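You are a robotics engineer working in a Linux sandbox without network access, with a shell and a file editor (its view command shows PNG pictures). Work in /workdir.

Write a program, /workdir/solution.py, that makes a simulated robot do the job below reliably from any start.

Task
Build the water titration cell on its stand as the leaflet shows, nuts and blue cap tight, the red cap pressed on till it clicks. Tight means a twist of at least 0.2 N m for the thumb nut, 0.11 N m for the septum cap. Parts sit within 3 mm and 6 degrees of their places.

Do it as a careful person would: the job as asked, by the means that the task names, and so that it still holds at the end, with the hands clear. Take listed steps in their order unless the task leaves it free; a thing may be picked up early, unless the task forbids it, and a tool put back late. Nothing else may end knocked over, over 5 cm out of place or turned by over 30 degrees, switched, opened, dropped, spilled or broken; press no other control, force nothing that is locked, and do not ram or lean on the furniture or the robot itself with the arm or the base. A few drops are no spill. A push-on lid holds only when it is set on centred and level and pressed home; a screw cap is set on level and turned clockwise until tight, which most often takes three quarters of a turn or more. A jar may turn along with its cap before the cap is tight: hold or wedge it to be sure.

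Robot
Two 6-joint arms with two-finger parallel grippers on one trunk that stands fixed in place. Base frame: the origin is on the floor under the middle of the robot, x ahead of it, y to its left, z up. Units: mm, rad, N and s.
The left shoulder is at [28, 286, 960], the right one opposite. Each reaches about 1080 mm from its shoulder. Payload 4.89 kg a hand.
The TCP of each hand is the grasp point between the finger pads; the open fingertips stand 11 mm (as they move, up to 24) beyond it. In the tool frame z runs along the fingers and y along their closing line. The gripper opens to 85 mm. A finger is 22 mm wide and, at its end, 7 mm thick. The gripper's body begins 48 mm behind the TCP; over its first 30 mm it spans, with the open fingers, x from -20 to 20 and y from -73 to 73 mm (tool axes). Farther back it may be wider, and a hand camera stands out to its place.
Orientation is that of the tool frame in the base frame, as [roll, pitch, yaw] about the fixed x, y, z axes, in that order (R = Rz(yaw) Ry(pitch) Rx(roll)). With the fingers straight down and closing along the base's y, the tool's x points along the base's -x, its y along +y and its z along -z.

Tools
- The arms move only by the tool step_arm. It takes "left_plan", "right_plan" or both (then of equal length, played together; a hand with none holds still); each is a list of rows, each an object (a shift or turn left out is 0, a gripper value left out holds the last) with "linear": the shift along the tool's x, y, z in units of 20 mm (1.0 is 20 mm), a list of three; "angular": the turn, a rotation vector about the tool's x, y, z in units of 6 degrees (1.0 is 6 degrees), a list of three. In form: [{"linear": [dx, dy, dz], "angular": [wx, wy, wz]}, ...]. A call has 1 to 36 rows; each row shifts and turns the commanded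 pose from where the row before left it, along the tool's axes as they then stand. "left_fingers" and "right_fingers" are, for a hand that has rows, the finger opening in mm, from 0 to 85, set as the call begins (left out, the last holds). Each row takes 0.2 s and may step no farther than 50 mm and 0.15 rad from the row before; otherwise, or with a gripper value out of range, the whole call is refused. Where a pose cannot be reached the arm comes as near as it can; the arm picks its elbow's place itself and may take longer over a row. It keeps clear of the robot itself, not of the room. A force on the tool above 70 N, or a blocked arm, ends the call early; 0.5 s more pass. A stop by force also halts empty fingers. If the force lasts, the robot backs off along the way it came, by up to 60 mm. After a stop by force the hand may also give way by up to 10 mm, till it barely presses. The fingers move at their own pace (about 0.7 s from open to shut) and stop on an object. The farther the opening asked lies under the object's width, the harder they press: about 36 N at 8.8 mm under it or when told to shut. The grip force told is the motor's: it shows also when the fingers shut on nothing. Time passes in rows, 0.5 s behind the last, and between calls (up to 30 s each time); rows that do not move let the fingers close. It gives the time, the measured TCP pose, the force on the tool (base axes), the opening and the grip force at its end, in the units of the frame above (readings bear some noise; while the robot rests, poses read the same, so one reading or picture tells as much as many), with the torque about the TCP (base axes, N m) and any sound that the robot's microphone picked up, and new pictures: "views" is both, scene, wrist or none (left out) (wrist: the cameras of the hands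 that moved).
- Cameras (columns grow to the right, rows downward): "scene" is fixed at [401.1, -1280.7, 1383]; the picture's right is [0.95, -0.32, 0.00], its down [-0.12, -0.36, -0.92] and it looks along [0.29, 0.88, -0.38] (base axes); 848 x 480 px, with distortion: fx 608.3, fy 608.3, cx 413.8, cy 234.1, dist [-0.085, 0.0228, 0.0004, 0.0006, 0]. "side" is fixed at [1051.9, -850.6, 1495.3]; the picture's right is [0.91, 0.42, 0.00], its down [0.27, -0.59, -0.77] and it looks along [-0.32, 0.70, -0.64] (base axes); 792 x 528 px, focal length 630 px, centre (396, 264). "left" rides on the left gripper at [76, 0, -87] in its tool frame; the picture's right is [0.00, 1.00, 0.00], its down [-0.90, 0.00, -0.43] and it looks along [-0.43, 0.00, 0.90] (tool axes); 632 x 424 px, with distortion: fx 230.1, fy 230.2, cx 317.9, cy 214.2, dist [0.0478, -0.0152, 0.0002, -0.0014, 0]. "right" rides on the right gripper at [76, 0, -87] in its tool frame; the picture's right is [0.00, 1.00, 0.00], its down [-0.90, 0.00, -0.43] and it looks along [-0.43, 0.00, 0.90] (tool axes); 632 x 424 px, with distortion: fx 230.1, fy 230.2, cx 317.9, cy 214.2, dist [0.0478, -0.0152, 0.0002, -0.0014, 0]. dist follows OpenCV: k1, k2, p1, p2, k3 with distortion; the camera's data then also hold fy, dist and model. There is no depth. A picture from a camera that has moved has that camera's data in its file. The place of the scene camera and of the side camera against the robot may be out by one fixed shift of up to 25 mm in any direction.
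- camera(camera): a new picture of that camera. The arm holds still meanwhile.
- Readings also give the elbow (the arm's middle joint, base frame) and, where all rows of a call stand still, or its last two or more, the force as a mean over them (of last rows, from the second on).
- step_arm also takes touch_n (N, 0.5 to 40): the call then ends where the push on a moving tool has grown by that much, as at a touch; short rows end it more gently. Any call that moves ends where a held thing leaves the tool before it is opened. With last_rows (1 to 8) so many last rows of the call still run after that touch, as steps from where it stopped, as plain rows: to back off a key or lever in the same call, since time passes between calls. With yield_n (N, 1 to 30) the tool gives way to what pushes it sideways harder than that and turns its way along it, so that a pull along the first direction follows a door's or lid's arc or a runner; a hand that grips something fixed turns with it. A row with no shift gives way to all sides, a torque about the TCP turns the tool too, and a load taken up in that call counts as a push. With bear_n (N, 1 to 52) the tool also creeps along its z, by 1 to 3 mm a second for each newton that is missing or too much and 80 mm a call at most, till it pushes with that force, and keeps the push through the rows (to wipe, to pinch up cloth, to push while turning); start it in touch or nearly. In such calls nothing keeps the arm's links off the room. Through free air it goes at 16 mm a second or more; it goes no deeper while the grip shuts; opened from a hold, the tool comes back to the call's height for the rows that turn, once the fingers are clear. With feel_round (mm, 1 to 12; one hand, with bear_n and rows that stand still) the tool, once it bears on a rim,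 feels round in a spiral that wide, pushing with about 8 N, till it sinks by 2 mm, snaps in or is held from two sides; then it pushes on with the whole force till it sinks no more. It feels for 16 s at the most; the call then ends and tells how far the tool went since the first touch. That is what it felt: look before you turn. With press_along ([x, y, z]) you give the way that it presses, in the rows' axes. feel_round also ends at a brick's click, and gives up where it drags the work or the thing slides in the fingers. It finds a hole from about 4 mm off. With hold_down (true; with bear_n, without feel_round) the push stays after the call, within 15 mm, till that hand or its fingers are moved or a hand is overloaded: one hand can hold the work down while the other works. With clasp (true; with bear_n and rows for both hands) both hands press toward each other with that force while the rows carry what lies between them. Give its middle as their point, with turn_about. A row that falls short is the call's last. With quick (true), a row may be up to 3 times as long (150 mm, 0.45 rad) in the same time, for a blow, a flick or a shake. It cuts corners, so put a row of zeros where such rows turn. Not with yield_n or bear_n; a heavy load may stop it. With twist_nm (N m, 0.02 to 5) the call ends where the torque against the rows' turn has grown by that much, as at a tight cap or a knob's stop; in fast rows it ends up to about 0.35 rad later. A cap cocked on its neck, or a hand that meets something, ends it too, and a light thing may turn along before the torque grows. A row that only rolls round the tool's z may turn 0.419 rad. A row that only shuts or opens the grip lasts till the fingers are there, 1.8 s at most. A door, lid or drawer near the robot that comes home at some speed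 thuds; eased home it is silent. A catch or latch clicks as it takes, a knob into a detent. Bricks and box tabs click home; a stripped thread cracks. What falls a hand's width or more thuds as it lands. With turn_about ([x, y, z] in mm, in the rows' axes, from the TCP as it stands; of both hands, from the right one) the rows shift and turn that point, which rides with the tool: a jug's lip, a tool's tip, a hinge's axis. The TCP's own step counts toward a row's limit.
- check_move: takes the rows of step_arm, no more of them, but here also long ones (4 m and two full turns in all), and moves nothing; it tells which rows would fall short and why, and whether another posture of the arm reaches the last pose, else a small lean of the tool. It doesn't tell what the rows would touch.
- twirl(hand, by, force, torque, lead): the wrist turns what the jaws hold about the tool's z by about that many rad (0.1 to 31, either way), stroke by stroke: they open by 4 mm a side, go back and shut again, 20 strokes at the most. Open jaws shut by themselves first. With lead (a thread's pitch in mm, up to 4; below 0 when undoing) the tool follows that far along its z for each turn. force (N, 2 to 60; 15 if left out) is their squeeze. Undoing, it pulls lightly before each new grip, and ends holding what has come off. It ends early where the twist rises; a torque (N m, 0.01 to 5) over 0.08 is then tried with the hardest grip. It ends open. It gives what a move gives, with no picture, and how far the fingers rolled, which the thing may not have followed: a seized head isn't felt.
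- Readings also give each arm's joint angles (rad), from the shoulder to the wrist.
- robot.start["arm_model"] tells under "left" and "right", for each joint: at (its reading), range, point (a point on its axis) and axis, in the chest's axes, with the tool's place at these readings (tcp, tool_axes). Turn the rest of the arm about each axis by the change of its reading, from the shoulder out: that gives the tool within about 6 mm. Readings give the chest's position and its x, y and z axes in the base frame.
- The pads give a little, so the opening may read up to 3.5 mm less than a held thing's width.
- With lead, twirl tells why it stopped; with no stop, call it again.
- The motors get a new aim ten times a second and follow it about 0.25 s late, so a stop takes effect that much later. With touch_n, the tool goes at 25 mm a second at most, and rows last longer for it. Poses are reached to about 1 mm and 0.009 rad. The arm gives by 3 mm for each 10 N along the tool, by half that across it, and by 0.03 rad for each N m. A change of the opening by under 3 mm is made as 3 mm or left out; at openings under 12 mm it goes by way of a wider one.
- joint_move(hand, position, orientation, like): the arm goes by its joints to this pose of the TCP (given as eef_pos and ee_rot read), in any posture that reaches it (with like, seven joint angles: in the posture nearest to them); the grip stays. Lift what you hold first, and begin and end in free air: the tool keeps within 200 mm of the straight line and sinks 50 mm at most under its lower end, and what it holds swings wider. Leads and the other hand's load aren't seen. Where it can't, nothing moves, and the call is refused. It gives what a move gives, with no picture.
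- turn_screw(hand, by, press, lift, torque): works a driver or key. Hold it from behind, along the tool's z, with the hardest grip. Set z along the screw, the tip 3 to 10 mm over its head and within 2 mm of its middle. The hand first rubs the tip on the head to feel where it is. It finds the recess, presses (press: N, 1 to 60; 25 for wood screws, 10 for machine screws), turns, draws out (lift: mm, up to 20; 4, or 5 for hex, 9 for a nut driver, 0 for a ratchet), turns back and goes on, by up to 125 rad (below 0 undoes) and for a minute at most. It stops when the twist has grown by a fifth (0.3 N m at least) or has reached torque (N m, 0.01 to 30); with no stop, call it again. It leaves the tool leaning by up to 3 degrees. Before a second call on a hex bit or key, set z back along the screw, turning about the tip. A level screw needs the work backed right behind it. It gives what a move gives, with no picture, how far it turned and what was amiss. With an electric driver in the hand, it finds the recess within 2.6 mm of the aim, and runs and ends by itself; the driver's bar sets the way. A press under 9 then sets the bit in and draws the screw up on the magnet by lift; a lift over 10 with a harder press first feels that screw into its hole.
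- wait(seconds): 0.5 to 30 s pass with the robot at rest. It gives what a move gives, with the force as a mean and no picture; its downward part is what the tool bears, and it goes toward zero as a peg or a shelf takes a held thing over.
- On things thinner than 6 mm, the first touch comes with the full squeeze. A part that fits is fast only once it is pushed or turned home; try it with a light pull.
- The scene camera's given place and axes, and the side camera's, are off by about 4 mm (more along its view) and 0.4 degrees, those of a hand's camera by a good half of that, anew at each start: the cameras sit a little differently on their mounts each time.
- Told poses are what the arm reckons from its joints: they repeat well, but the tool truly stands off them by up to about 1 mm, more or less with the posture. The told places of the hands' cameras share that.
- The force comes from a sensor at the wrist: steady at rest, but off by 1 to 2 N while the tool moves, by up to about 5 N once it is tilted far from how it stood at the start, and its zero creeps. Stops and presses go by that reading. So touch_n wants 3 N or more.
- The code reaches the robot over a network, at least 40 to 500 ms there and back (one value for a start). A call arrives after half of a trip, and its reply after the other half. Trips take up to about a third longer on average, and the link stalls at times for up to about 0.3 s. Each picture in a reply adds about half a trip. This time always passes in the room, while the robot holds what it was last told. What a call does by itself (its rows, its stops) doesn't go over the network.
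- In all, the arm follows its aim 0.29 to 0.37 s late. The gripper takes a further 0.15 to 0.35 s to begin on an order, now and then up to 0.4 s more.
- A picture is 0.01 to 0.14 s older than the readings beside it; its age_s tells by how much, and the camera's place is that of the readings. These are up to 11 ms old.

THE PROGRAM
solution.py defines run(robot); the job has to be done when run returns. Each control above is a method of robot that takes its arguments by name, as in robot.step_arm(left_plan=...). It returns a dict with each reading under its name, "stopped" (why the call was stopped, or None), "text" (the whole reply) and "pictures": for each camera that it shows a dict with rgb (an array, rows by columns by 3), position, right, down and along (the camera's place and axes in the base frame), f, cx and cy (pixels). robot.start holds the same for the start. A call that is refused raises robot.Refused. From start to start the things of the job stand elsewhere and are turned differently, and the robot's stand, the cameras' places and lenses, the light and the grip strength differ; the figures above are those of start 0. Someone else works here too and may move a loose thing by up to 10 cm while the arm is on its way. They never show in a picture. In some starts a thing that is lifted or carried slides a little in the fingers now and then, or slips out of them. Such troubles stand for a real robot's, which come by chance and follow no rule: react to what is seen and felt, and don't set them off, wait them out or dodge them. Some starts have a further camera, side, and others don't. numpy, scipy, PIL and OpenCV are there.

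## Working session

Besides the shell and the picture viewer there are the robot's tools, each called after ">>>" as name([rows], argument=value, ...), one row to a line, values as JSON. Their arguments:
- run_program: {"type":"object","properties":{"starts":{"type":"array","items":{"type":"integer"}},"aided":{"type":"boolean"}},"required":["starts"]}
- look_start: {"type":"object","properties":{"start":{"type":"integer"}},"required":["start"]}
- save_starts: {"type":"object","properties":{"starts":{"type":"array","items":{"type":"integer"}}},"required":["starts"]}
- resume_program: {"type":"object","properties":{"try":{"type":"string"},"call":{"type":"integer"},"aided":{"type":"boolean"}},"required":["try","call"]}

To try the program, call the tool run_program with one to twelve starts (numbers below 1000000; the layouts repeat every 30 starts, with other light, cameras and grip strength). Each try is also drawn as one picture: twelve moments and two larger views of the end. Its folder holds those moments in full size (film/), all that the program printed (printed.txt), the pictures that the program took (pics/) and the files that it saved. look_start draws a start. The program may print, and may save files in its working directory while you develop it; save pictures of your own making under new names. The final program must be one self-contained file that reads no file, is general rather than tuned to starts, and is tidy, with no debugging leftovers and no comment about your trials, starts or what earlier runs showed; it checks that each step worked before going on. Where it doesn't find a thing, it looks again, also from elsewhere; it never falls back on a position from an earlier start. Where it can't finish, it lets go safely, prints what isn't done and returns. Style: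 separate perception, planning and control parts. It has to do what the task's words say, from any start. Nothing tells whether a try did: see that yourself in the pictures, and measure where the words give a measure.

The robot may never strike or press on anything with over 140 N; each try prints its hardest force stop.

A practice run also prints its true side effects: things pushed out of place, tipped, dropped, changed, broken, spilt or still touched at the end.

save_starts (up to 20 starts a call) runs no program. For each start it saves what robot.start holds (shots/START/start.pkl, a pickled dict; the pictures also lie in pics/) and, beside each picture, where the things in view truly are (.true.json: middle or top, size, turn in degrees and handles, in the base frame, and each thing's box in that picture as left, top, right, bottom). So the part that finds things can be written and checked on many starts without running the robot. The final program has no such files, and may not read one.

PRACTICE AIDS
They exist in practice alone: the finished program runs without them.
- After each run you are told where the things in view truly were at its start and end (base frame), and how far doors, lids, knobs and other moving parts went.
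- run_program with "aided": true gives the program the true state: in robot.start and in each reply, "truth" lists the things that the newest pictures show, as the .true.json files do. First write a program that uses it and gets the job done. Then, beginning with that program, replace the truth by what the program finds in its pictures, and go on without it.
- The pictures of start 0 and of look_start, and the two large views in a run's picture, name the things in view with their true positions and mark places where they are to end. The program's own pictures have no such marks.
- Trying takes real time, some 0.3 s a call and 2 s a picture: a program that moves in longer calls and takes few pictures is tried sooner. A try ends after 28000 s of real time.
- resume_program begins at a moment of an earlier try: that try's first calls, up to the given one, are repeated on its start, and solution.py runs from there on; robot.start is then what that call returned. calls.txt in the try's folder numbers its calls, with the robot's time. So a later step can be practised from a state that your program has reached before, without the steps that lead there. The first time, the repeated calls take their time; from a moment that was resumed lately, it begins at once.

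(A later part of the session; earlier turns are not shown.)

```bash
cd /workdir && grep -v "^   shot" runs/018_start0/log.txt | sed -n '/done2/,$p' | cut -c1-260 | head -70
```

```text
== checkpoint done2 call 76 cpu 19
PLAN cover right 4.2 tilt 15 hold [-19.16  21.84  37.26] 40
   #77 178s r [716.5 258.5 821.8] off [-0.4 -0.3 -0.5] F [-1.6 -0.2  0. ] T [ 0.02 -0.28 -0.05] w 40.3 0.0 {'fingers': 40.0}  
   seen cover [-0.09 -0.64  0.02] 0.58
   #79 181s r [716.7 258.7 783.7] off [0.2 0.2 2.7] F [-2.4  0.2  1.6] T [-0.09 -0.35 -0.09] w 40.3 0.4 {'touch_n': 4} stopped in row 9 (right hand): touch 
TROUBLE the fingers met something above the cover
   #80 183s r [716.8 258.7 783.7] off [0.1 0.  0. ] F [-2.1  0.4  0.7] T [-0.07 -0.34 -0.09] w 46.4 0.1 {'fingers': 46.3}  
   #81 186s r [716.6 258.3 828.7] off [-0.1 -0.4  0. ] F [-1.6 -0.7 -0.7] T [ 0.11 -0.25 -0.05] w 46.4 0.1   
   #82 194s r [ 400.1 -540.4 1098.6] off [ 0.1 -0.4 -1.4] F [-0.2  0.2 -0.7] T [ 0.   -0.04  0.  ] w 46.4 0.0   
   #83 195s r [ 400.2 -540.4 1098.6] off [ 0.2 -0.4 -1.4] F [-0.4 -0.  -0.7] T [ 0.   -0.07  0.  ] w 46.4 0.0   
   #84 200s l [779.5 213.9 942.8] off [ 0.4  0.4 -0.2] F [ 0.3 -0.6 -0.1] T [ 0.07 -0.04  0.02] w 84.7 0.0 {'fingers': 85.0}  
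   #86 203s l [829.1 261.3 943.1] off [ 0.  -0.3  0.1] F [ 0.2 -0.5  0.2] T [ 0.1  -0.03  0.  ] w 84.7 0.0 {'fingers': 85.0}  
   locate cover [(0.8, array([737., 238., 740.]), 1.0), (0.03, array([682., 241., 740.]), 1.0)]
PLAN cover right 4.9 tilt 15 hold [-19.16  21.84  37.26] 40
   #88 208s l [ 399.8  539.3 1100.9] off [-0.2 -0.7  0.9] F [ 0.  -0.4 -0.6] T [0.09 0.1  0.  ] w 84.7 0.0   
   #89 217s r [715.2 259.3 822.2] off [-1.8  0.6 -0.1] F [-1.8 -0.4  1. ] T [ 0.02 -0.27 -0.04] w 40.3 0.0 {'fingers': 40.0}  
   #90 218s r [715.2 259.3 822.4] off [-1.8  0.6  0.1] F [-1.8 -0.4  1.1] T [ 0.01 -0.28 -0.05] w 40.3 0.1 {'fingers': 40.0}  
   seen cover [-0.1  -0.72  0.02] 0.57
   #92 220s r [717.  258.6 822.2] off [-0.3  0.1 -0.2] F [-1.8 -0.3  1.2] T [ 0.01 -0.25 -0.05] w 40.3 0.0 {'touch_n': 6}  
   #93 221s r [718.  258.1 822.2] off [-0.  -0.2 -0.4] F [-1.3  0.   0.6] T [-0.03 -0.2  -0.05] w 40.3 0.0 {'touch_n': 6}  
   #94 224s r [718.2 258.2 784.3] off [ 0.2 -0.1  2.6] F [-2.3  0.4  1.5] T [-0.09 -0.33 -0.09] w 40.3 0.1 {'touch_n': 4} stopped in row 9 (right hand): touch 
TROUBLE the fingers met something above the cover
   #95 226s r [718.2 258.2 784.3] off [0. 0. 0.] F [-1.9 -0.1  0.8] T [ 0.   -0.28 -0.06] w 46.4 0.1 {'fingers': 46.3}  
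   #96 228s r [718.2 257.9 829.1] off [ 0.  -0.3 -0.2] F [-2.   0.1 -0.1] T [-0.04 -0.35 -0.08] w 46.4 0.1   
   #97 236s r [ 396.4 -538.6 1100.3] off [-3.6  1.4  0.3] F [ 0.1 -0.7 -0.5] T [0.1  0.01 0.01] w 46.4 0.2   
   #98 238s r [ 396.6 -538.6 1100.3] off [-3.4  1.4  0.3] F [ 0.1 -0.4 -0.2] T [0.06 0.   0.01] w 46.4 0.0   
   #99 239s r [ 400.5 -539.7 1100.1] off [0.5 0.3 0.1] F [-0.3  0.2 -0.6] T [-0.03 -0.07  0.  ] w 46.4 0.0   
   #100 244s l [779.1 212.6 942.7] off [-0.2 -0.8 -0.3] F [ 0.3 -0.9  0.3] T [ 0.1  -0.05  0.01] w 84.7 0.1 {'fingers': 85.0}  
   #102 247s l [828.9 261.6 942.3] off [-0.4  0.1 -0.7] F [-0.1 -0.7  0.3] T [ 0.19 -0.02  0.  ] w 84.7 0.1 {'fingers': 85.0}  
   locate cover [(0.78, array([738., 238., 740.]), 1.0), (0.04, array([682., 241., 740.]), 1.0)]
PLAN cover right 4.9 tilt 15 hold [-19.16  21.84  37.26] 40
   #104 253s l [ 400.4  541.4 1098.9] off [ 0.4  1.4 -1.1] F [-0.2 -0.5 -0.1] T [ 0.16  0.   -0.01] w 84.7 0.0   
   #105 261s r [717.5 257.3 820.7] off [ 0.  -1.3 -1.6] F [-2.   0.3  1.1] T [-0.06 -0.29 -0.06] w 40.3 0.1 {'fingers': 40.0}  
   #106 262s r [717.5 257.3 821. ] off [ 0.  -1.3 -1.3] F [-2.   0.3  0.9] T [-0.02 -0.27 -0.05] w 40.3 0.1 {'fingers': 40.0}  
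   seen cover [-0.14 -0.7   0.04] 0.54
   #108 264s r [717.8 257.9 820.6] off [ 0.2 -0.7 -0.4] F [-2.3 -0.7  0.8] T [ 0.07 -0.33 -0.05] w 40.3 0.2 {'touch_n': 6}  
   #109 265s r [717.8 257.9 820.7] off [-0.1 -1.1 -1. ] F [-2.2 -0.4  0.5] T [ 0.05 -0.31 -0.05] w 40.3 0.0 {'touch_n': 6}  
   #110 268s r [718.1 258.9 783.8] off [ 0.2 -0.1  1.6] F [-2.8 -1.4  4.2] T [ 0.06 -0.36 -0.06] w 40.3 0.4 {'touch_n': 4}  
   #111 269s r [718.5 258.  783.4] off [ 0.5 -0.4  3.7] F [-1.3 -0.4  8.7] T [-0.04 -0.41 -0.06] w 40.9 1.3 {'touch_n': 6}  
   #112 270s r [718.8 258.2 783.3] off [ 1.2 -0.4  5.7] F [-2.7 -2.6 11.2] T [-0.12 -0.58 -0.11] w 41.2 2.3 {'touch_n': 6}  
   #113 272s r [718.4 258.3 783.7] off [ 0.8 -0.3 12.2] F [-2.6  0.8  1.9] T [-0.01 -0.28 -0.04] w 40.3 0.0 {'touch_n': 3} stopped in row 5 (right hand): touch 
TROUBLE the fingers met something beside the cover
   #114 274s r [717.5 257.5 783. ] off [-0.9 -0.8 -0.7] F [-1.6 -0.2  0.6] T [-0.01 -0.22 -0.06] w 46.4 0.0 {'fingers': 46.3}  
   #115 276s r [717.6 258.  827.9] off [-0.8 -0.3 -0.8] F [-1.7 -0.7  0.2] T [ 0.11 -0.26 -0.05] w 46.4 0.0   
   #116 284s r [ 402.  -541.2 1100.4] off [ 2.  -1.2  0.4] F [ 0.   0.1 -0.8] T [-0.01  0.    0.  ] w 46.4 0.0   
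   #117 286s r [ 402.2 -541.1 1100.4] off [ 2.2 -1.1  0.4] F [ 0.1  0.4 -0.6] T [-0.01 -0.01 -0.01] w 46.4 0.0   
   #118 291s l [780.2 212.8 943.2] off [ 0.5 -0.5  0.2] F [-0.1 -0.9  0.1] T [ 0.08 -0.07  0.01] w 84.7 0.1 {'fingers': 85.0}  
   #120 294s l [829.9 261.5 943.1] off [0.2 0.1 0.1] F [-0.4 -0.7  0. ] T [ 0.2  -0.13  0.01] w 84.7 0.1 {'fingers': 85.0}  
   locate cover [(0.8, array([738., 238., 740.]), 1.0), (0.03, array([682., 242., 740.]), 1.0)]
PLAN cover right 4.9 tilt 15 hold [-19.16  21.84  37.26] 40
   #122 299s l [ 401.5  541.  1102. ] off [1.5 1.  2. ] F [-0.3 -0.8 -0.1] T [0.18 0.03 0.  ] w 84.7 0.0   
   #123 307s r [720.9 258.  823.8] off [ 2.7 -0.5  1.5] F [-0.8 -0.7  0.2] T [ 0.08 -0.13 -0.02] w 40.3 0.0 {'fingers': 40.0}  
   #124 308s r [720.9 257.9 824. ] off [ 2.7 -0.6  1.7] F [-0.8 -0.4  0.2] T [ 0.04 -0.14 -0.02] w 40.3 0.0 {'fingers': 40.0}  
   #125 310s r [718.2 258.9 822. ] off [ 0.   0.4 -0.3] F [-1.2 -0.9  0.1] T [ 0.1  -0.21 -0.03] w 40.3 0.1 {'fingers': 40.0}  
   seen cover [ 0.04 -0.52 -0.01] 0.56
   #127 314s r [718.5 258.7 783.9] off [ 0.3 -0.2  2.9] F [-2.1 -0.1  1.2] T [-0.02 -0.33 -0.07] w 40.3 0.1 {'touch_n': 4} stopped in row 9 (right hand): touch 
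TROUBLE the fingers met something above the cover
   #128 316s r [718.4 258.7 783.7] off [-0.1  0.  -0.2] F [-1.9 -0.3  0.4] T [ 0.02 -0.33 -0.07] w 46.4 0.0 {'fingers': 46.3}  
   #129 318s r [718.4 258.5 828.8] off [-0.1 -0.2 -0.1] F [-1.1 -0.  -1. ] T [ 0.02 -0.19 -0.04] w 46.4 0.0   
```

```bash
cd /workdir && grep -v "^   shot" runs/018_start2/log.txt | sed -n '/hover4/,$p' | cut -c1-220 | head -130
```

```text
== checkpoint hover4 call 106 cpu 18
   in hand [array([0.3, 0.1, 0. ]), array([-2.9,  0.1,  2. ])] [array([0., 0., 0.]), array([0., 6., 0.])] [0.62 0.68]
   mark [-0.96  0.38] 0.05 0.81
   mark [-0.7   0.88] 0.05 0.32
   #108 210s l [849.1  41.3 907. ] off [ 0.1 -0.1  0.7] F [-0.4 -0.1  0.2] T [ 0.01 -0.05  0.03] w 25.7 44.0 {'touch_n': 4}  
   #109 211s l [849.7  42.  906.1] off [0.5 0.1 0.9] F [-0.6 -0.4  0.3] T [ 0.07 -0.09  0.02] w 25.7 43.7 {'touch_n': 6}  
   #110 213s l [849.8  41.8 895.1] off [ 0.6 -0.1 13.1] F [ 0.1 -0.3  0.8] T [ 0.   -0.02 -0.01] w 24.6 43.9 {'touch_n': 4} stopped in row 6 (left hand): touch 
   LEFT nut 8.2 of 15
   #111 216s l [849.8  42.1 894.7] off [-0.1 -0.6  1.1] F [ 3.2 -2.6  3.5] T [ 0.03 -0.07  0.04] w 24.2 43.5 {'twist_nm': 0.16}  
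  stroke 0 left 7.8 Tz 0.04 [ 3.1 -2.3  2.7] None
   #112 221s l [849.6  42.5 893.8] off [-0.2  1.  -1. ] F [-0.5 -0.4  0.2] T [ 0.04 -0.1   0.02] w 33.1 0.0 {'fingers': 32.5}  
   #113 223s l [849.8  42.1 894. ] off [-0.   0.6 -0.8] F [ 0.5 -1.6  0.4] T [ 0.02 -0.1   0.02] w 24.2 43.9 {'fingers': 0.0}  
   #114 226s l [849.9  42.5 893.6] off [-0.1  0.1  0.3] F [ 2.7 -4.1  1.9] T [ 0.05 -0.07  0.04] w 24.2 44.3 {'twist_nm': 0.16}  
  stroke 1 left 6.7 Tz 0.04 [ 3.19 -3.72  1.68] None
   #115 230s l [849.2  41.4 893.2] off [-0.6  0.3 -1.3] F [-0.4 -0.3  0.1] T [ 0.06 -0.06  0.01] w 33.1 0.1 {'fingers': 32.5}  
   #116 233s l [849.2  41.5 893.3] off [-0.6  0.4 -1.2] F [-0.6 -0.1  0.3] T [ 0.06 -0.03  0.02] w 24.2 43.8 {'fingers': 0.0}  
   #117 236s l [849.6  42.7 892.9] off [-0.4  0.7 -0.1] F [ 0.5 -0.4  3. ] T [ 0.11 -0.05  0.06] w 24.2 43.5 {'twist_nm': 0.16}  
  stroke 2 left 6.0 Tz 0.06 [ 0.86 -0.14  2.93] None
   #118 240s l [849.1  41.  892.8] off [-0.8 -0.  -1.4] F [-0.6 -0.1  0.1] T [ 0.03 -0.09  0.01] w 33.1 0.1 {'fingers': 32.5}  
   #119 242s l [848.8  41.4 892.9] off [-1.1  0.4 -1.3] F [-2.5  1.6  0.4] T [ 0.03 -0.07  0.02] w 24.2 44.0 {'fingers': 0.0}  
   #120 245s l [849.3  43.1 892.7] off [-0.7  1.2  0. ] F [-4.5  2.   2.1] T [ 0.11 -0.12  0.03] w 24.2 43.7 {'twist_nm': 0.16}  
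  stroke 3 left 5.8 Tz 0.03 [-3.92  2.11  2.01] None
   #121 250s l [850.2  40.2 892.6] off [ 0.4 -1.2 -1.2] F [-0.4 -0.5  0.1] T [ 0.1  -0.1   0.01] w 33.1 0.0 {'fingers': 32.5}  
   #122 252s l [849.4  41.6 892.8] off [-0.4  0.2 -1.1] F [-3.   2.3  0.9] T [0.19 0.06 0.01] w 24.2 43.6 {'fingers': 0.0}  
   #123 255s l [849.9  42.6 892.6] off [ 0.   0.3 -1.2] F [-3.4  1.7  0.7] T [ 0.09 -0.05  0.03] w 24.2 43.7 {'twist_nm': 0.16}  
  stroke 4 left 5.7 Tz 0.03 [-2.96  2.2   0.61] None
   #124 260s l [850.1  40.4 893.9] off [ 0.4 -1.3  0.4] F [-0.5 -0.4  0. ] T [ 0.06 -0.06  0.01] w 33.1 0.0 {'fingers': 32.5}  
   #125 262s l [849.5  41.5 893.9] off [-0.2 -0.2  0.4] F [-0.8  1.7  0.7] T [ 0.29  0.06 -0.02] w 24.2 44.1 {'fingers': 0.0}  
   #126 265s l [849.7  42.4 893.6] off [-0.1 -0.2  0.1] F [-2.6  2.4  1.3] T [ 0.   -0.03  0.04] w 24.2 44.1 {'twist_nm': 0.16}  
  stroke 5 left 6.7 Tz 0.04 [-2.13  2.77  1.25] None
   #127 269s l [849.9  41.  893.4] off [ 0.2 -1.   0.2] F [-0.6 -0.3  0.1] T [ 0.07 -0.12  0.01] w 33.1 0.0 {'fingers': 32.5}  
   #128 271s l [849.4  41.4 893.5] off [-0.3 -0.6  0.3] F [-2.2  1.3  0.6] T [ 0.09 -0.11  0.02] w 24.2 43.7 {'fingers': 0.0}  
   #129 274s l [849.9  42.5 892.9] off [ 0.  -0.4 -0.3] F [-4.3  2.3  0.5] T [ 0.07 -0.12  0.03] w 24.2 43.5 {'twist_nm': 0.16}  
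  stroke 6 left 6.0 Tz 0.03 [-3.67  2.64  0.43] None
   #130 279s l [849.7  41.5 893.3] off [ 0.  -0.8  0.4] F [-0.6 -0.1 -0. ] T [ 0.   -0.04  0.02] w 33.1 0.1 {'fingers': 32.5}  
   #131 281s l [849.5  41.8 893.3] off [-0.2 -0.5  0.4] F [-0.9  0.7  0.2] T [ 0.1  -0.03  0.01] w 24.2 43.8 {'fingers': 0.0}  
   #132 284s l [849.8  42.3 893.2] off [-0.  -1.   0.3] F [ 0.1 -0.4  0.4] T [ 0.09 -0.02  0.04] w 24.2 43.4 {'twist_nm': 0.16}  
  stroke 7 left 6.3 Tz 0.04 [ 0.73 -0.29  0.44] None
   #133 288s l [849.8  42.2 892.9] off [ 0.1 -0.1  0.3] F [-0.4 -0.2  0.5] T [-0.01 -0.03  0.  ] w 33.1 0.0 {'fingers': 32.5}  
   #134 290s l [849.8  41.9 892.9] off [ 0.1 -0.4  0.3] F [ 0.1 -0.7  0.7] T [ 0.01 -0.07  0.02] w 24.2 43.9 {'fingers': 0.0}  
   #135 294s l [849.9  42.1 892.5] off [ 0.  -1.1 -0.1] F [ 1.2 -5.1  0.3] T [ 0.13 -0.11  0.04] w 24.2 44.3 {'twist_nm': 0.16}  
  stroke 8 left 5.6 Tz 0.04 [ 1.61 -4.92 -0.19] None
   #136 298s l [849.5  43.6 892.6] off [-0.   1.7  0.3] F [-0.6 -0.3  0.4] T [ 0.07 -0.07  0.02] w 33.1 0.1 {'fingers': 32.5}  
   #137 300s l [850.2  42.3 893. ] off [0.7 0.4 0.7] F [ 1.8 -2.8  0.3] T [-0.05 -0.15  0.03] w 24.2 43.7 {'fingers': 0.0}  
   #138 303s l [850.1  41.7 892.7] off [ 0.4 -1.1  0.4] F [ 4.  -5.8  0. ] T [-0.25 -0.04  0.03] w 24.2 44.4 {'twist_nm': 0.16}  
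  stroke 9 left 5.8 Tz 0.03 [ 4.61 -5.53 -0.37] None
   #139 308s l [849.   43.7 891.5] off [-0.5  2.4 -0.5] F [-0.7 -0.3  0.2] T [ 0.09 -0.14  0.01] w 33.1 0.1 {'fingers': 32.5}  
   #140 309s l [849.9  41.8 892. ] off [0.4 0.5 0. ] F [ 2.9 -4.2  0.4] T [-0.11 -0.15  0.01] w 24.2 44.1 {'fingers': 0.0}  
   #141 313s l [849.9  42.  891.6] off [ 0.3 -0.2 -0.4] F [ 2.5 -4.9  0.4] T [-0.28 -0.07  0.04] w 24.2 43.5 {'twist_nm': 0.16}  
  stroke 10 left 4.7 Tz 0.04 [ 3.21 -4.58  0.23] None
   #142 317s l [848.2  43.8 892.1] off [-1.2  3.   0.4] F [-0.5 -0.4  0.2] T [ 0.01 -0.03  0.  ] w 33.1 0.1 {'fingers': 32.5}  
   #143 319s l [849.2  41.6 892.2] off [-0.2  0.8  0.5] F [ 3.3 -4.5 -0. ] T [-0.07 -0.14  0.  ] w 24.2 43.6 {'fingers': 0.0}  
   #144 323s l [849.5  42.6 891.9] off [-0.   0.9  0.2] F [ 2.6 -5.   0.2] T [-0.15 -0.28  0.04] w 24.2 44.0 {'twist_nm': 0.16}  
  stroke 11 left 5.0 Tz 0.04 [ 3.13 -4.65 -0.04] None
   #145 327s l [847.7  42.2 891.5] off [-1.6  1.9  0.1] F [-0.5 -0.3  0.1] T [-0.02 -0.07  0.01] w 33.1 0.2 {'fingers': 32.5}  
   #146 329s l [848.7  41.2 891.4] off [-0.6  0.9  0. ] F [ 1.8 -2.9 -0. ] T [ 0.01 -0.13  0.01] w 24.2 44.2 {'fingers': 0.0}  
   #147 332s l [848.8  43.3 891.3] off [-0.6  2.  -0.1] F [ 3.4 -1.3  0.2] T [-0.05 -0.21  0.04] w 24.2 43.9 {'twist_nm': 0.16}  
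  stroke 12 left 4.4 Tz 0.04 [ 3.94 -1.01  0.09] None
   #148 336s l [848.6  40.  891.1] off [-0.9 -0.1  0.1] F [-0.5 -0.2  0. ] T [ 0.03 -0.05  0.  ] w 33.1 0.0 {'fingers': 32.5}  
   #149 338s l [848.1  40.8 891.1] off [-1.4  0.7  0.1] F [-2.2  1.6  0.4] T [ 0.06 -0.04  0.01] w 24.2 43.8 {'fingers': 0.0}  
   #150 341s l [849.   43.6 890.9] off [-0.6  2.6 -0.1] F [-1.4  5.9  0.3] T [ 0.37 -0.06  0.04] w 24.2 43.6 {'twist_nm': 0.16}  
  stroke 13 left 4.0 Tz 0.04 [-0.87  6.15  0.25] None
   #151 346s l [849.1  37.9 890.6] off [-0.7 -2.6 -0.1] F [-0.3 -0.2  0.1] T [0.02 0.01 0.01] w 33.1 0.0 {'fingers': 32.5}  
   #152 348s l [848.7  41.  891.1] off [-1.1  0.5  0.4] F [-3.7  6.6  1.3] T [0.23 0.04 0.03] w 24.2 44.1 {'fingers': 0.0}  
   #153 351s l [849.2  43.3 890.7] off [-0.7  1.9 -0. ] F [-3.5  9.8  0.2] T [ 0.34 -0.15  0.05] w 24.2 43.5 {'twist_nm': 0.16}  
  stroke 14 left 3.8 Tz 0.05 [-3.2   9.95  0.14] None
   #154 355s l [849.8  36.9 890.6] off [-0.4 -4.4  0.2] F [-0.9  1.2  0.2] T [ 0.11 -0.11  0.  ] w 33.1 1.0 {'fingers': 32.5}  
   #155 357s l [847.6  40.4 891. ] off [-2.6 -0.9  0.6] F [-9.6  9.6  2.1] T [0.32 0.11 0.04] w 24.2 43.7 {'fingers': 0.0}  
   #156 360s l [848.7  44.1 890.4] off [-1.6  1.9 -0. ] F [-9. 16.  2.] T [0.41 0.18 0.05] w 24.2 44.1 {'twist_nm': 0.16}  
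  stroke 15 left 3.5 Tz 0.05 [-8.07 14.76  1.75] None
   #157 364s l [852.3  38.  890.3] off [ 1.7 -4.6  0.2] F [-1.1  4.7  0.2] T [ 0.15 -0.07 -0.02] w 33.5 2.5 {'fingers': 32.5}  
   #158 366s l [850.  42. 891.] off [-0.6 -0.6  0.9] F [-8.  11.8  2.4] T [0.38 0.11 0.  ] w 24.2 43.8 {'fingers': 0.0}  
   #159 369s l [850.   41.9 890.7] off [-0.7 -1.7  0.6] F [-8.9 12.4  2.1] T [0.35 0.18 0.04] w 24.2 43.8 {'twist_nm': 0.16}  
  stroke 16 left 3.8 Tz 0.04 [-7.78  7.67  1.95] None
   #160 374s l [852.6  39.1 889.7] off [ 2.  -4.5 -0.1] F [-0.4 -0.4  0.2] T [ 0.06 -0.11  0.02] w 33.1 0.0 {'fingers': 32.5}  
   #161 375s l [851.1  42.8 890.3] off [ 0.5 -0.8  0.5] F [-6.5  7.4  1.9] T [0.27 0.1  0.01] w 24.2 44.0 {'fingers': 0.0}  
   #162 379s l [850.6  40.7 889.7] off [-0.1 -3.8 -0.1] F [-9.9  4.1  1.4] T [0.05 0.23 0.05] w 24.2 43.8 {'twist_nm': 0.16}  
  stroke 17 left 2.8 Tz 0.05 [-9.46  4.51  1.25] None
   #163 383s l [852.7  43.4 889.3] off [ 2.4 -1.  -0.2] F [-0.5 -0.1  0. ] T [ 0.05 -0.08  0.01] w 33.1 0.0 {'fingers': 32.5}  
   #164 385s l [852.6  43.5 889.3] off [ 2.3 -0.9 -0.2] F [-0.8  0.3  0.1] T [ 0.07 -0.05  0.01] w 24.2 43.8 {'fingers': 0.0}  
   #165 388s l [851.4  39.6 888.9] off [ 1.  -5.7 -0.6] F [ -0.9 -10.5   0.1] T [-0.13  0.07  0.05] w 24.2 43.9 {'twist_nm': 0.16}  
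  stroke 18 left 2.0 Tz 0.05 [ -0.42 -10.38   0.06] None
   #166 392s l [850.5  47.8 889.4] off [0.9 4.  0.2] F [-0.3 -3.4 -0.1] T [-0.07 -0.14 -0.01] w 33.5 1.2 {'fingers': 32.5}  
   #167 395s l [853.4  44.3 890. ] off [3.8 0.5 0.8] F [  9.1 -11.1   0.1] T [-0.05 -0.15  0.11] w 24.2 44.0 {'fingers': 0.0}  
   #168 398s l [851.   40.1 889.8] off [ 1.2 -4.6  0.6] F [  5.3 -24.    0.5] T [-0.38 -0.24  0.04] w 24.2 43.8 {'twist_nm': 0.16}  
  stroke 19 left 2.9 Tz 0.04 [  5.61 -20.62   0.63] None
   #169 402s l [848.5  47.3 889.2] off [-0.2  5.1  0.4] F [  1.2 -12.2   0.4] T [-0.21 -0.16 -0.03] w 34.3 5.2 {'fingers': 32.5}  
   #170 404s l [851.1  42.7 890. ] off [2.4 0.5 1.1] F [  9.2 -20.4   0.3] T [-0.52 -0.39  0.05] w 24.2 43.2 {'fingers': 0.0}  
   #171 407s l [849.2  43.5 890. ] off [0.3 0.3 1.1] F [  5.6 -24.    0.3] T [-0.42 -0.21  0.01] w 24.2 43.4 {'twist_nm': 0.16}  
  stroke 20 left 3.1 Tz 0.01 [  4.43 -11.75  -0.15] None
   #172 411s l [847.3  46.3 887. ] off [-1.   5.  -1.5] F [ 0.2 -9.8 -0.2] T [-0.16 -0.17 -0.05] w 33.9 4.6 {'fingers': 32.5}  
   #173 414s l [849.7  41.8 887.7] off [ 1.4  0.5 -0.8] F [  9.9 -19.4  -0.4] T [-0.36 -0.3   0.02] w 24.2 43.7 {'fingers': 0.0}  
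   #174 417s l [849.6  42.3 887.4] off [ 1.2  0.1 -1.1] F [ 12.6 -22.7   0.4] T [-0.49 -0.24  0.04] w 24.2 43.8 {'twist_nm': 0.16}  
  stroke 21 left 0.5 Tz 0.04 [ 12.35 -12.93   0.63] None
   #175 421s l [845.9  45.  887.9] off [-2.4  5.3 -0.3] F [ 0.5 -8.5 -0.2] T [-0.16 -0.06 -0.05] w 33.9 3.8 {'fingers': 32.5}  
   #176 423s l [849.1  41.3 889.1] off [0.8 1.6 0.9] F [  8.9 -16.6  -0.1] T [-0.33 -0.23 -0.01] w 24.2 43.5 {'fingers': 0.0}  
   #177 426s l [849.1  43.  888.8] off [0.7 2.3 0.6] F [ 12.1 -17.4   0.3] T [-0.49 -0.26  0.03] w 24.2 43.9 {'twist_nm': 0.16}  
  stroke 22 left 1.9 Tz 0.03 [11.56 -8.89  0.46] None
   #178 431s l [845.2  43.9 886.8] off [-3.2  5.4 -1.1] F [ 0.1 -3.1  0.4] T [-0.09 -0.04 -0.01] w 33.5 1.8 {'fingers': 32.5}  
   #179 432s l [846.3  40.  887.3] off [-2.1  1.5 -0.6] F [  4.9 -12.2   0.3] T [-0.26 -0.22 -0.04] w 24.2 43.8 {'fingers': 0.0}  
   #180 436s l [847.7  45.5 887. ] off [-0.9  6.1 -0.9] F [ 7.2 -3.6  0.6] T [-0.11 -0.2   0.05] w 24.2 43.8 {'twist_nm': 0.16}  
  stroke 23 left 0.1 Tz 0.05 [ 7.08 -0.46  0.23] None
   #181 440s l [846.3  39.2 887.1] off [-2.5  1.1 -0.5] F [-0.7  0.   0.2] T [ 0.   -0.12  0.01] w 33.1 0.1 {'fingers': 32.5}  
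   #182 442s l [846.2  39.7 887.2] off [-2.6  1.6 -0.4] F [-1.2  1.2  0.5] T [ 0.09 -0.08  0.04] w 25.0 43.6 {'fingers': 0.0}  
   #183 445s l [847.9  45.3 886.9] off [-1.1  6.3 -0.7] F [-0.2 11.9  0.5] T [ 0.35 -0.12  0.06] w 24.2 43.7 {'twist_nm': 0.16}  
  stroke 24 left -0.0 Tz 0.06 [ 0.46 11.88  0.34] None
   #184 449s l [848.6  35.3 888. ] off [-1.  -3.4  0.7] F [-1.4  7.   0.9] T [ 0.16 -0.04  0.  ] w 33.9 3.8 {'fingers': 32.5}  
   #185 451s l [846.   39.4 888.5] off [-3.6  0.7  1.2] F [-9.1 15.4  2.1] T [0.28 0.11 0.07] w 24.2 43.6 {'fingers': 0.0}  
   #186 456s l [849.   43.7 888.2] off [-0.7  4.   0.9] F [-3.3 23.7  0.8] T [ 0.54 -0.08  0.05] w 24.2 43.7 {'twist_nm': 0.16}  
  stroke 25 left 1.3 Tz 0.05 [-1.95 16.7  -0.11] None
   #187 460s l [849.6  35.5 887. ] off [-0.8 -4.4  0. ] F [-3.  13.7  0.6] T [0.31 0.01 0.03] w 34.7 7.5 {'fingers': 32.5}  
   #188 462s l [847.1  40.4 887.5] off [-3.3  0.5  0.5] F [-12.8  23.8   3.2] T [0.6  0.05 0.14] w 24.2 44.6 {'fingers': 0.0}  
   #189 465s l [849.9  42.  886.9] off [-0.7  1.2 -0.1] F [-6.4 26.3  1.6] T [ 0.58 -0.06  0.04] w 24.2 43.6 {'twist_nm': 0.16}  
  stroke 26 left -0.0 Tz 0.04 [-3.43 12.61  1.04] None
   #190 469s l [850.9  36.2 886.3] off [-0.1 -4.6 -0.6] F [-2.6 15.4  0.9] T [ 0.36  0.03 -0.02] w 34.7 7.2 {'fingers': 32.5}  
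   #191 471s l [848.   40.5 887. ] off [-3.  -0.3  0.1] F [-10.5  24.6   3.7] T [0.63 0.11 0.08] w 24.2 43.3 {'fingers': 0.0}  
   #192 475s l [850.4  41.2 886.4] off [-0.7 -0.6 -0.5] F [-6.7 24.3  2.5] T [0.41 0.01 0.04] w 24.2 43.9 {'twist_nm': 0.16}  
  stroke 27 left -0.5 Tz 0.04 [-4.08  8.94  1.63] None
   #193 479s l [851.6  36.8 887.1] off [ 0.3 -4.8  0.2] F [-2.  12.8  0.8] T [ 0.28  0.03 -0.01] w 34.3 6.0 {'fingers': 32.5}  
   #194 481s l [849.3  41.1 887.8] off [-2.  -0.5  0.9] F [-12.3  23.    3.1] T [0.63 0.07 0.07] w 24.2 44.2 {'fingers': 0.0}  
   #195 484s l [850.3  41.4 887.3] off [-1.1 -1.1  0.4] F [-8.3 22.6  2.1] T [0.41 0.04 0.02] w 24.2 43.8 {'twist_nm': 0.16}  
  stroke 28 left 0.4 Tz 0.02 [-6.27  9.83  1.31] None
   #196 488s l [852.4  37.7 886.5] off [ 0.9 -4.9 -0.4] F [-1.7  9.9  0.5] T [ 0.2   0.06 -0.03] w 34.3 4.9 {'fingers': 32.5}  
   #197 490s l [850.   42.2 887.1] off [-1.5 -0.4  0.2] F [-11.2  19.8   3.1] T [0.39 0.1  0.04] w 24.2 43.6 {'fingers': 0.0}  
   #198 494s l [850.   41.7 886.7] off [-1.6 -1.8 -0.2] F [-11.5  19.5   2.8] T [0.36 0.15 0.03] w 24.2 44.0 {'twist_nm': 0.16}  
  stroke 29 left -0.2 Tz 0.03 [-9.8   9.63  2.26] None
   #199 498s l [854.2  38.9 886.4] off [ 2.7 -4.8 -0.5] F [-2.4  6.3  0.6] T [ 0.12 -0.07 -0.04] w 33.9 3.3 {'fingers': 32.5}  
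   #200 500s l [852.   43.2 887. ] off [ 0.5 -0.5  0.1] F [-10.8  15.3   2.4] T [ 0.45  0.07 -0.04] w 24.2 43.9 {'fingers': 0.0}  
   #201 503s l [851.2  40.1 886.6] off [-0.4 -4.6 -0.3] F [-11.4   8.4   2. ] T [0.25 0.19 0.05] w 24.2 44.1 {'twist_nm': 0.16}  
  stroke 30 left -0.3 Tz 0.05 [-9.05  2.06  1.44] None
```

```bash
cd /workdir && grep -v "^   shot" runs/018_start13/log.txt | sed -n '/hover4/,$p' | cut -c1-260 | head -60
```

```text
== checkpoint hover4 call 112 cpu 18
   in hand [array([ 1.6, -0.1,  0. ]), array([-3.7,  0. ,  2.3])] [array([0., 0., 0.]), array([-0.,  3., -0.])] [0.42 0.5 ]
   mark [0.72 0.27] -0.06 0.81
   mark [1.49 0.07] -0.06 0.18
   #114 210s r [848.9 138.1 930.7] off [ 0.6  0.3 -0.3] F [-1.1 -0.9 -0.8] T [ 0.16 -0.14 -0.03] w 24.0 35.3 {'touch_n': 6}  
   #115 211s r [848.9 136.8 930.7] off [ 0.7 -0.  -0.3] F [-1.3 -0.8 -1.2] T [ 0.16 -0.17 -0.03] w 24.0 34.9 {'touch_n': 6}  
   #116 213s r [849.1 137.2 908.3] off [ 0.9  0.4 -0.4] F [-0.5 -1.2 -0.3] T [ 0.15 -0.05  0.04] w 24.0 34.9 {'touch_n': 4}  
   #117 214s r [848.6 136.5 908.7] off [ 0.6 -0.2  0. ] F [-0.3 -0.6 -0.4] T [ 0.08 -0.03  0.03] w 24.0 34.9 {'touch_n': 6}  
   #118 215s r [848.6 136.9 907.8] off [ 0.4 -0.3 -0.5] F [-0.6 -1.3 -0.7] T [ 0.2  -0.06  0.03] w 24.0 35.0 {'touch_n': 6}  
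   #119 217s r [848.4 136.7 897.1] off [ 0.2 -0.5 11.3] F [ 1.  -0.4  0. ] T [0.08 0.16 0.1 ] w 24.0 35.1 {'touch_n': 4} stopped in row 6 (right hand): touch 
   LEFT nut 7.8 of 15
   #120 220s r [845.1 143.1 896.8] off [-0.2  0.2  1.2] F [-0.2 -0.7 -0.1] T [ 0.17 -0.14  0.16] w 24.0 34.9 {'twist_nm': 0.16}  
  stroke 0 left 7.5 Tz 0.16 [-1.2 -0.3 -0.1] None
   #121 224s r [848.9 136.7 896.5] off [ 0.6 -0.1 -0.3] F [-0.4 -0.7 -0.8] T [ 0.2  -0.01  0.04] w 33.2 0.0 {'fingers': 32.5}  
   #122 226s r [848.6 136.9 896.7] off [ 0.3  0.1 -0.1] F [-1.2 -0.8 -0.5] T [0.22 0.04 0.05] w 24.0 35.4 {'fingers': 0.0}  
   #123 230s r [845.2 143.3 896.3] off [0.  0.3 1. ] F [ 1.6 -0.1  2.4] T [0.17 0.08 0.14] w 24.0 35.1 {'twist_nm': 0.16}  
  stroke 1 left 7.0 Tz 0.14 [1.95 0.61 3.16] None
   #124 234s r [848.6 136.5 895.4] off [ 0.2 -0.2 -1.1] F [-0.2 -0.8 -0.8] T [ 0.19 -0.03  0.05] w 33.2 0.0 {'fingers': 32.5}  
   #125 236s r [848.3 136.6 895.5] off [-0.1 -0.1 -1. ] F [-1.1 -0.5 -0.4] T [0.15 0.03 0.06] w 24.0 34.9 {'fingers': 0.0}  
   #126 239s r [844.8 143.1 895.3] off [-0.5  0.1  0.3] F [ 0.1 -0.4  2.5] T [0.21 0.01 0.18] w 24.0 34.8 {'twist_nm': 0.16}  
  stroke 2 left 6.0 Tz 0.18 [0.3  0.41 3.25] None
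   #127 243s r [849.1 136.5 895.5] off [ 0.7 -0.3 -0.7] F [-0.4 -0.3 -1.3] T [ 0.15 -0.01  0.06] w 33.2 0.1 {'fingers': 32.5}  
   #128 245s r [848.5 136.6 895.5] off [ 0.1 -0.2 -0.7] F [-1.6 -0.2 -0.7] T [0.16 0.06 0.06] w 24.0 34.6 {'fingers': 0.0}  
   #129 248s r [845.3 143.2 895.1] off [0.  0.2 0.4] F [-3.5  0.7  1.7] T [ 0.2  -0.06  0.2 ] w 24.0 34.4 {'twist_nm': 0.16}  
  stroke 3 left 5.8 Tz 0.2 [-3.14  1.    3.02] None
   #130 249s r [845.4 143.4 895.1] off [0.  0.1 0.4] F [-1.4 -1.2  2.2] T [ 0.28 -0.1   0.25] w 24.0 34.7   
    twist 0.196 -92.9
   #131 250s r [845.5 143.6 895.1] off [0.  0.1 0.4] F [-2.9  0.2  1.5] T [ 0.23 -0.06  0.22] w 24.0 34.7   
    twist 0.163 -95.7
   #132 251s r [845.4 143.5 895. ] off [-0.2 -0.3  0.3] F [-2.4  1.1  1.8] T [ 0.08 -0.04  0.15] w 24.0 34.8   
    twist 0.088 -98.8
   #133 252s r [845.2 143.6 894.9] off [-0.5 -0.4  0.2] F [9.7 9.2 0.4] T [ 0.14 -0.13  0.22] w 24.0 35.1   
    twist 0.094 -101.5
```

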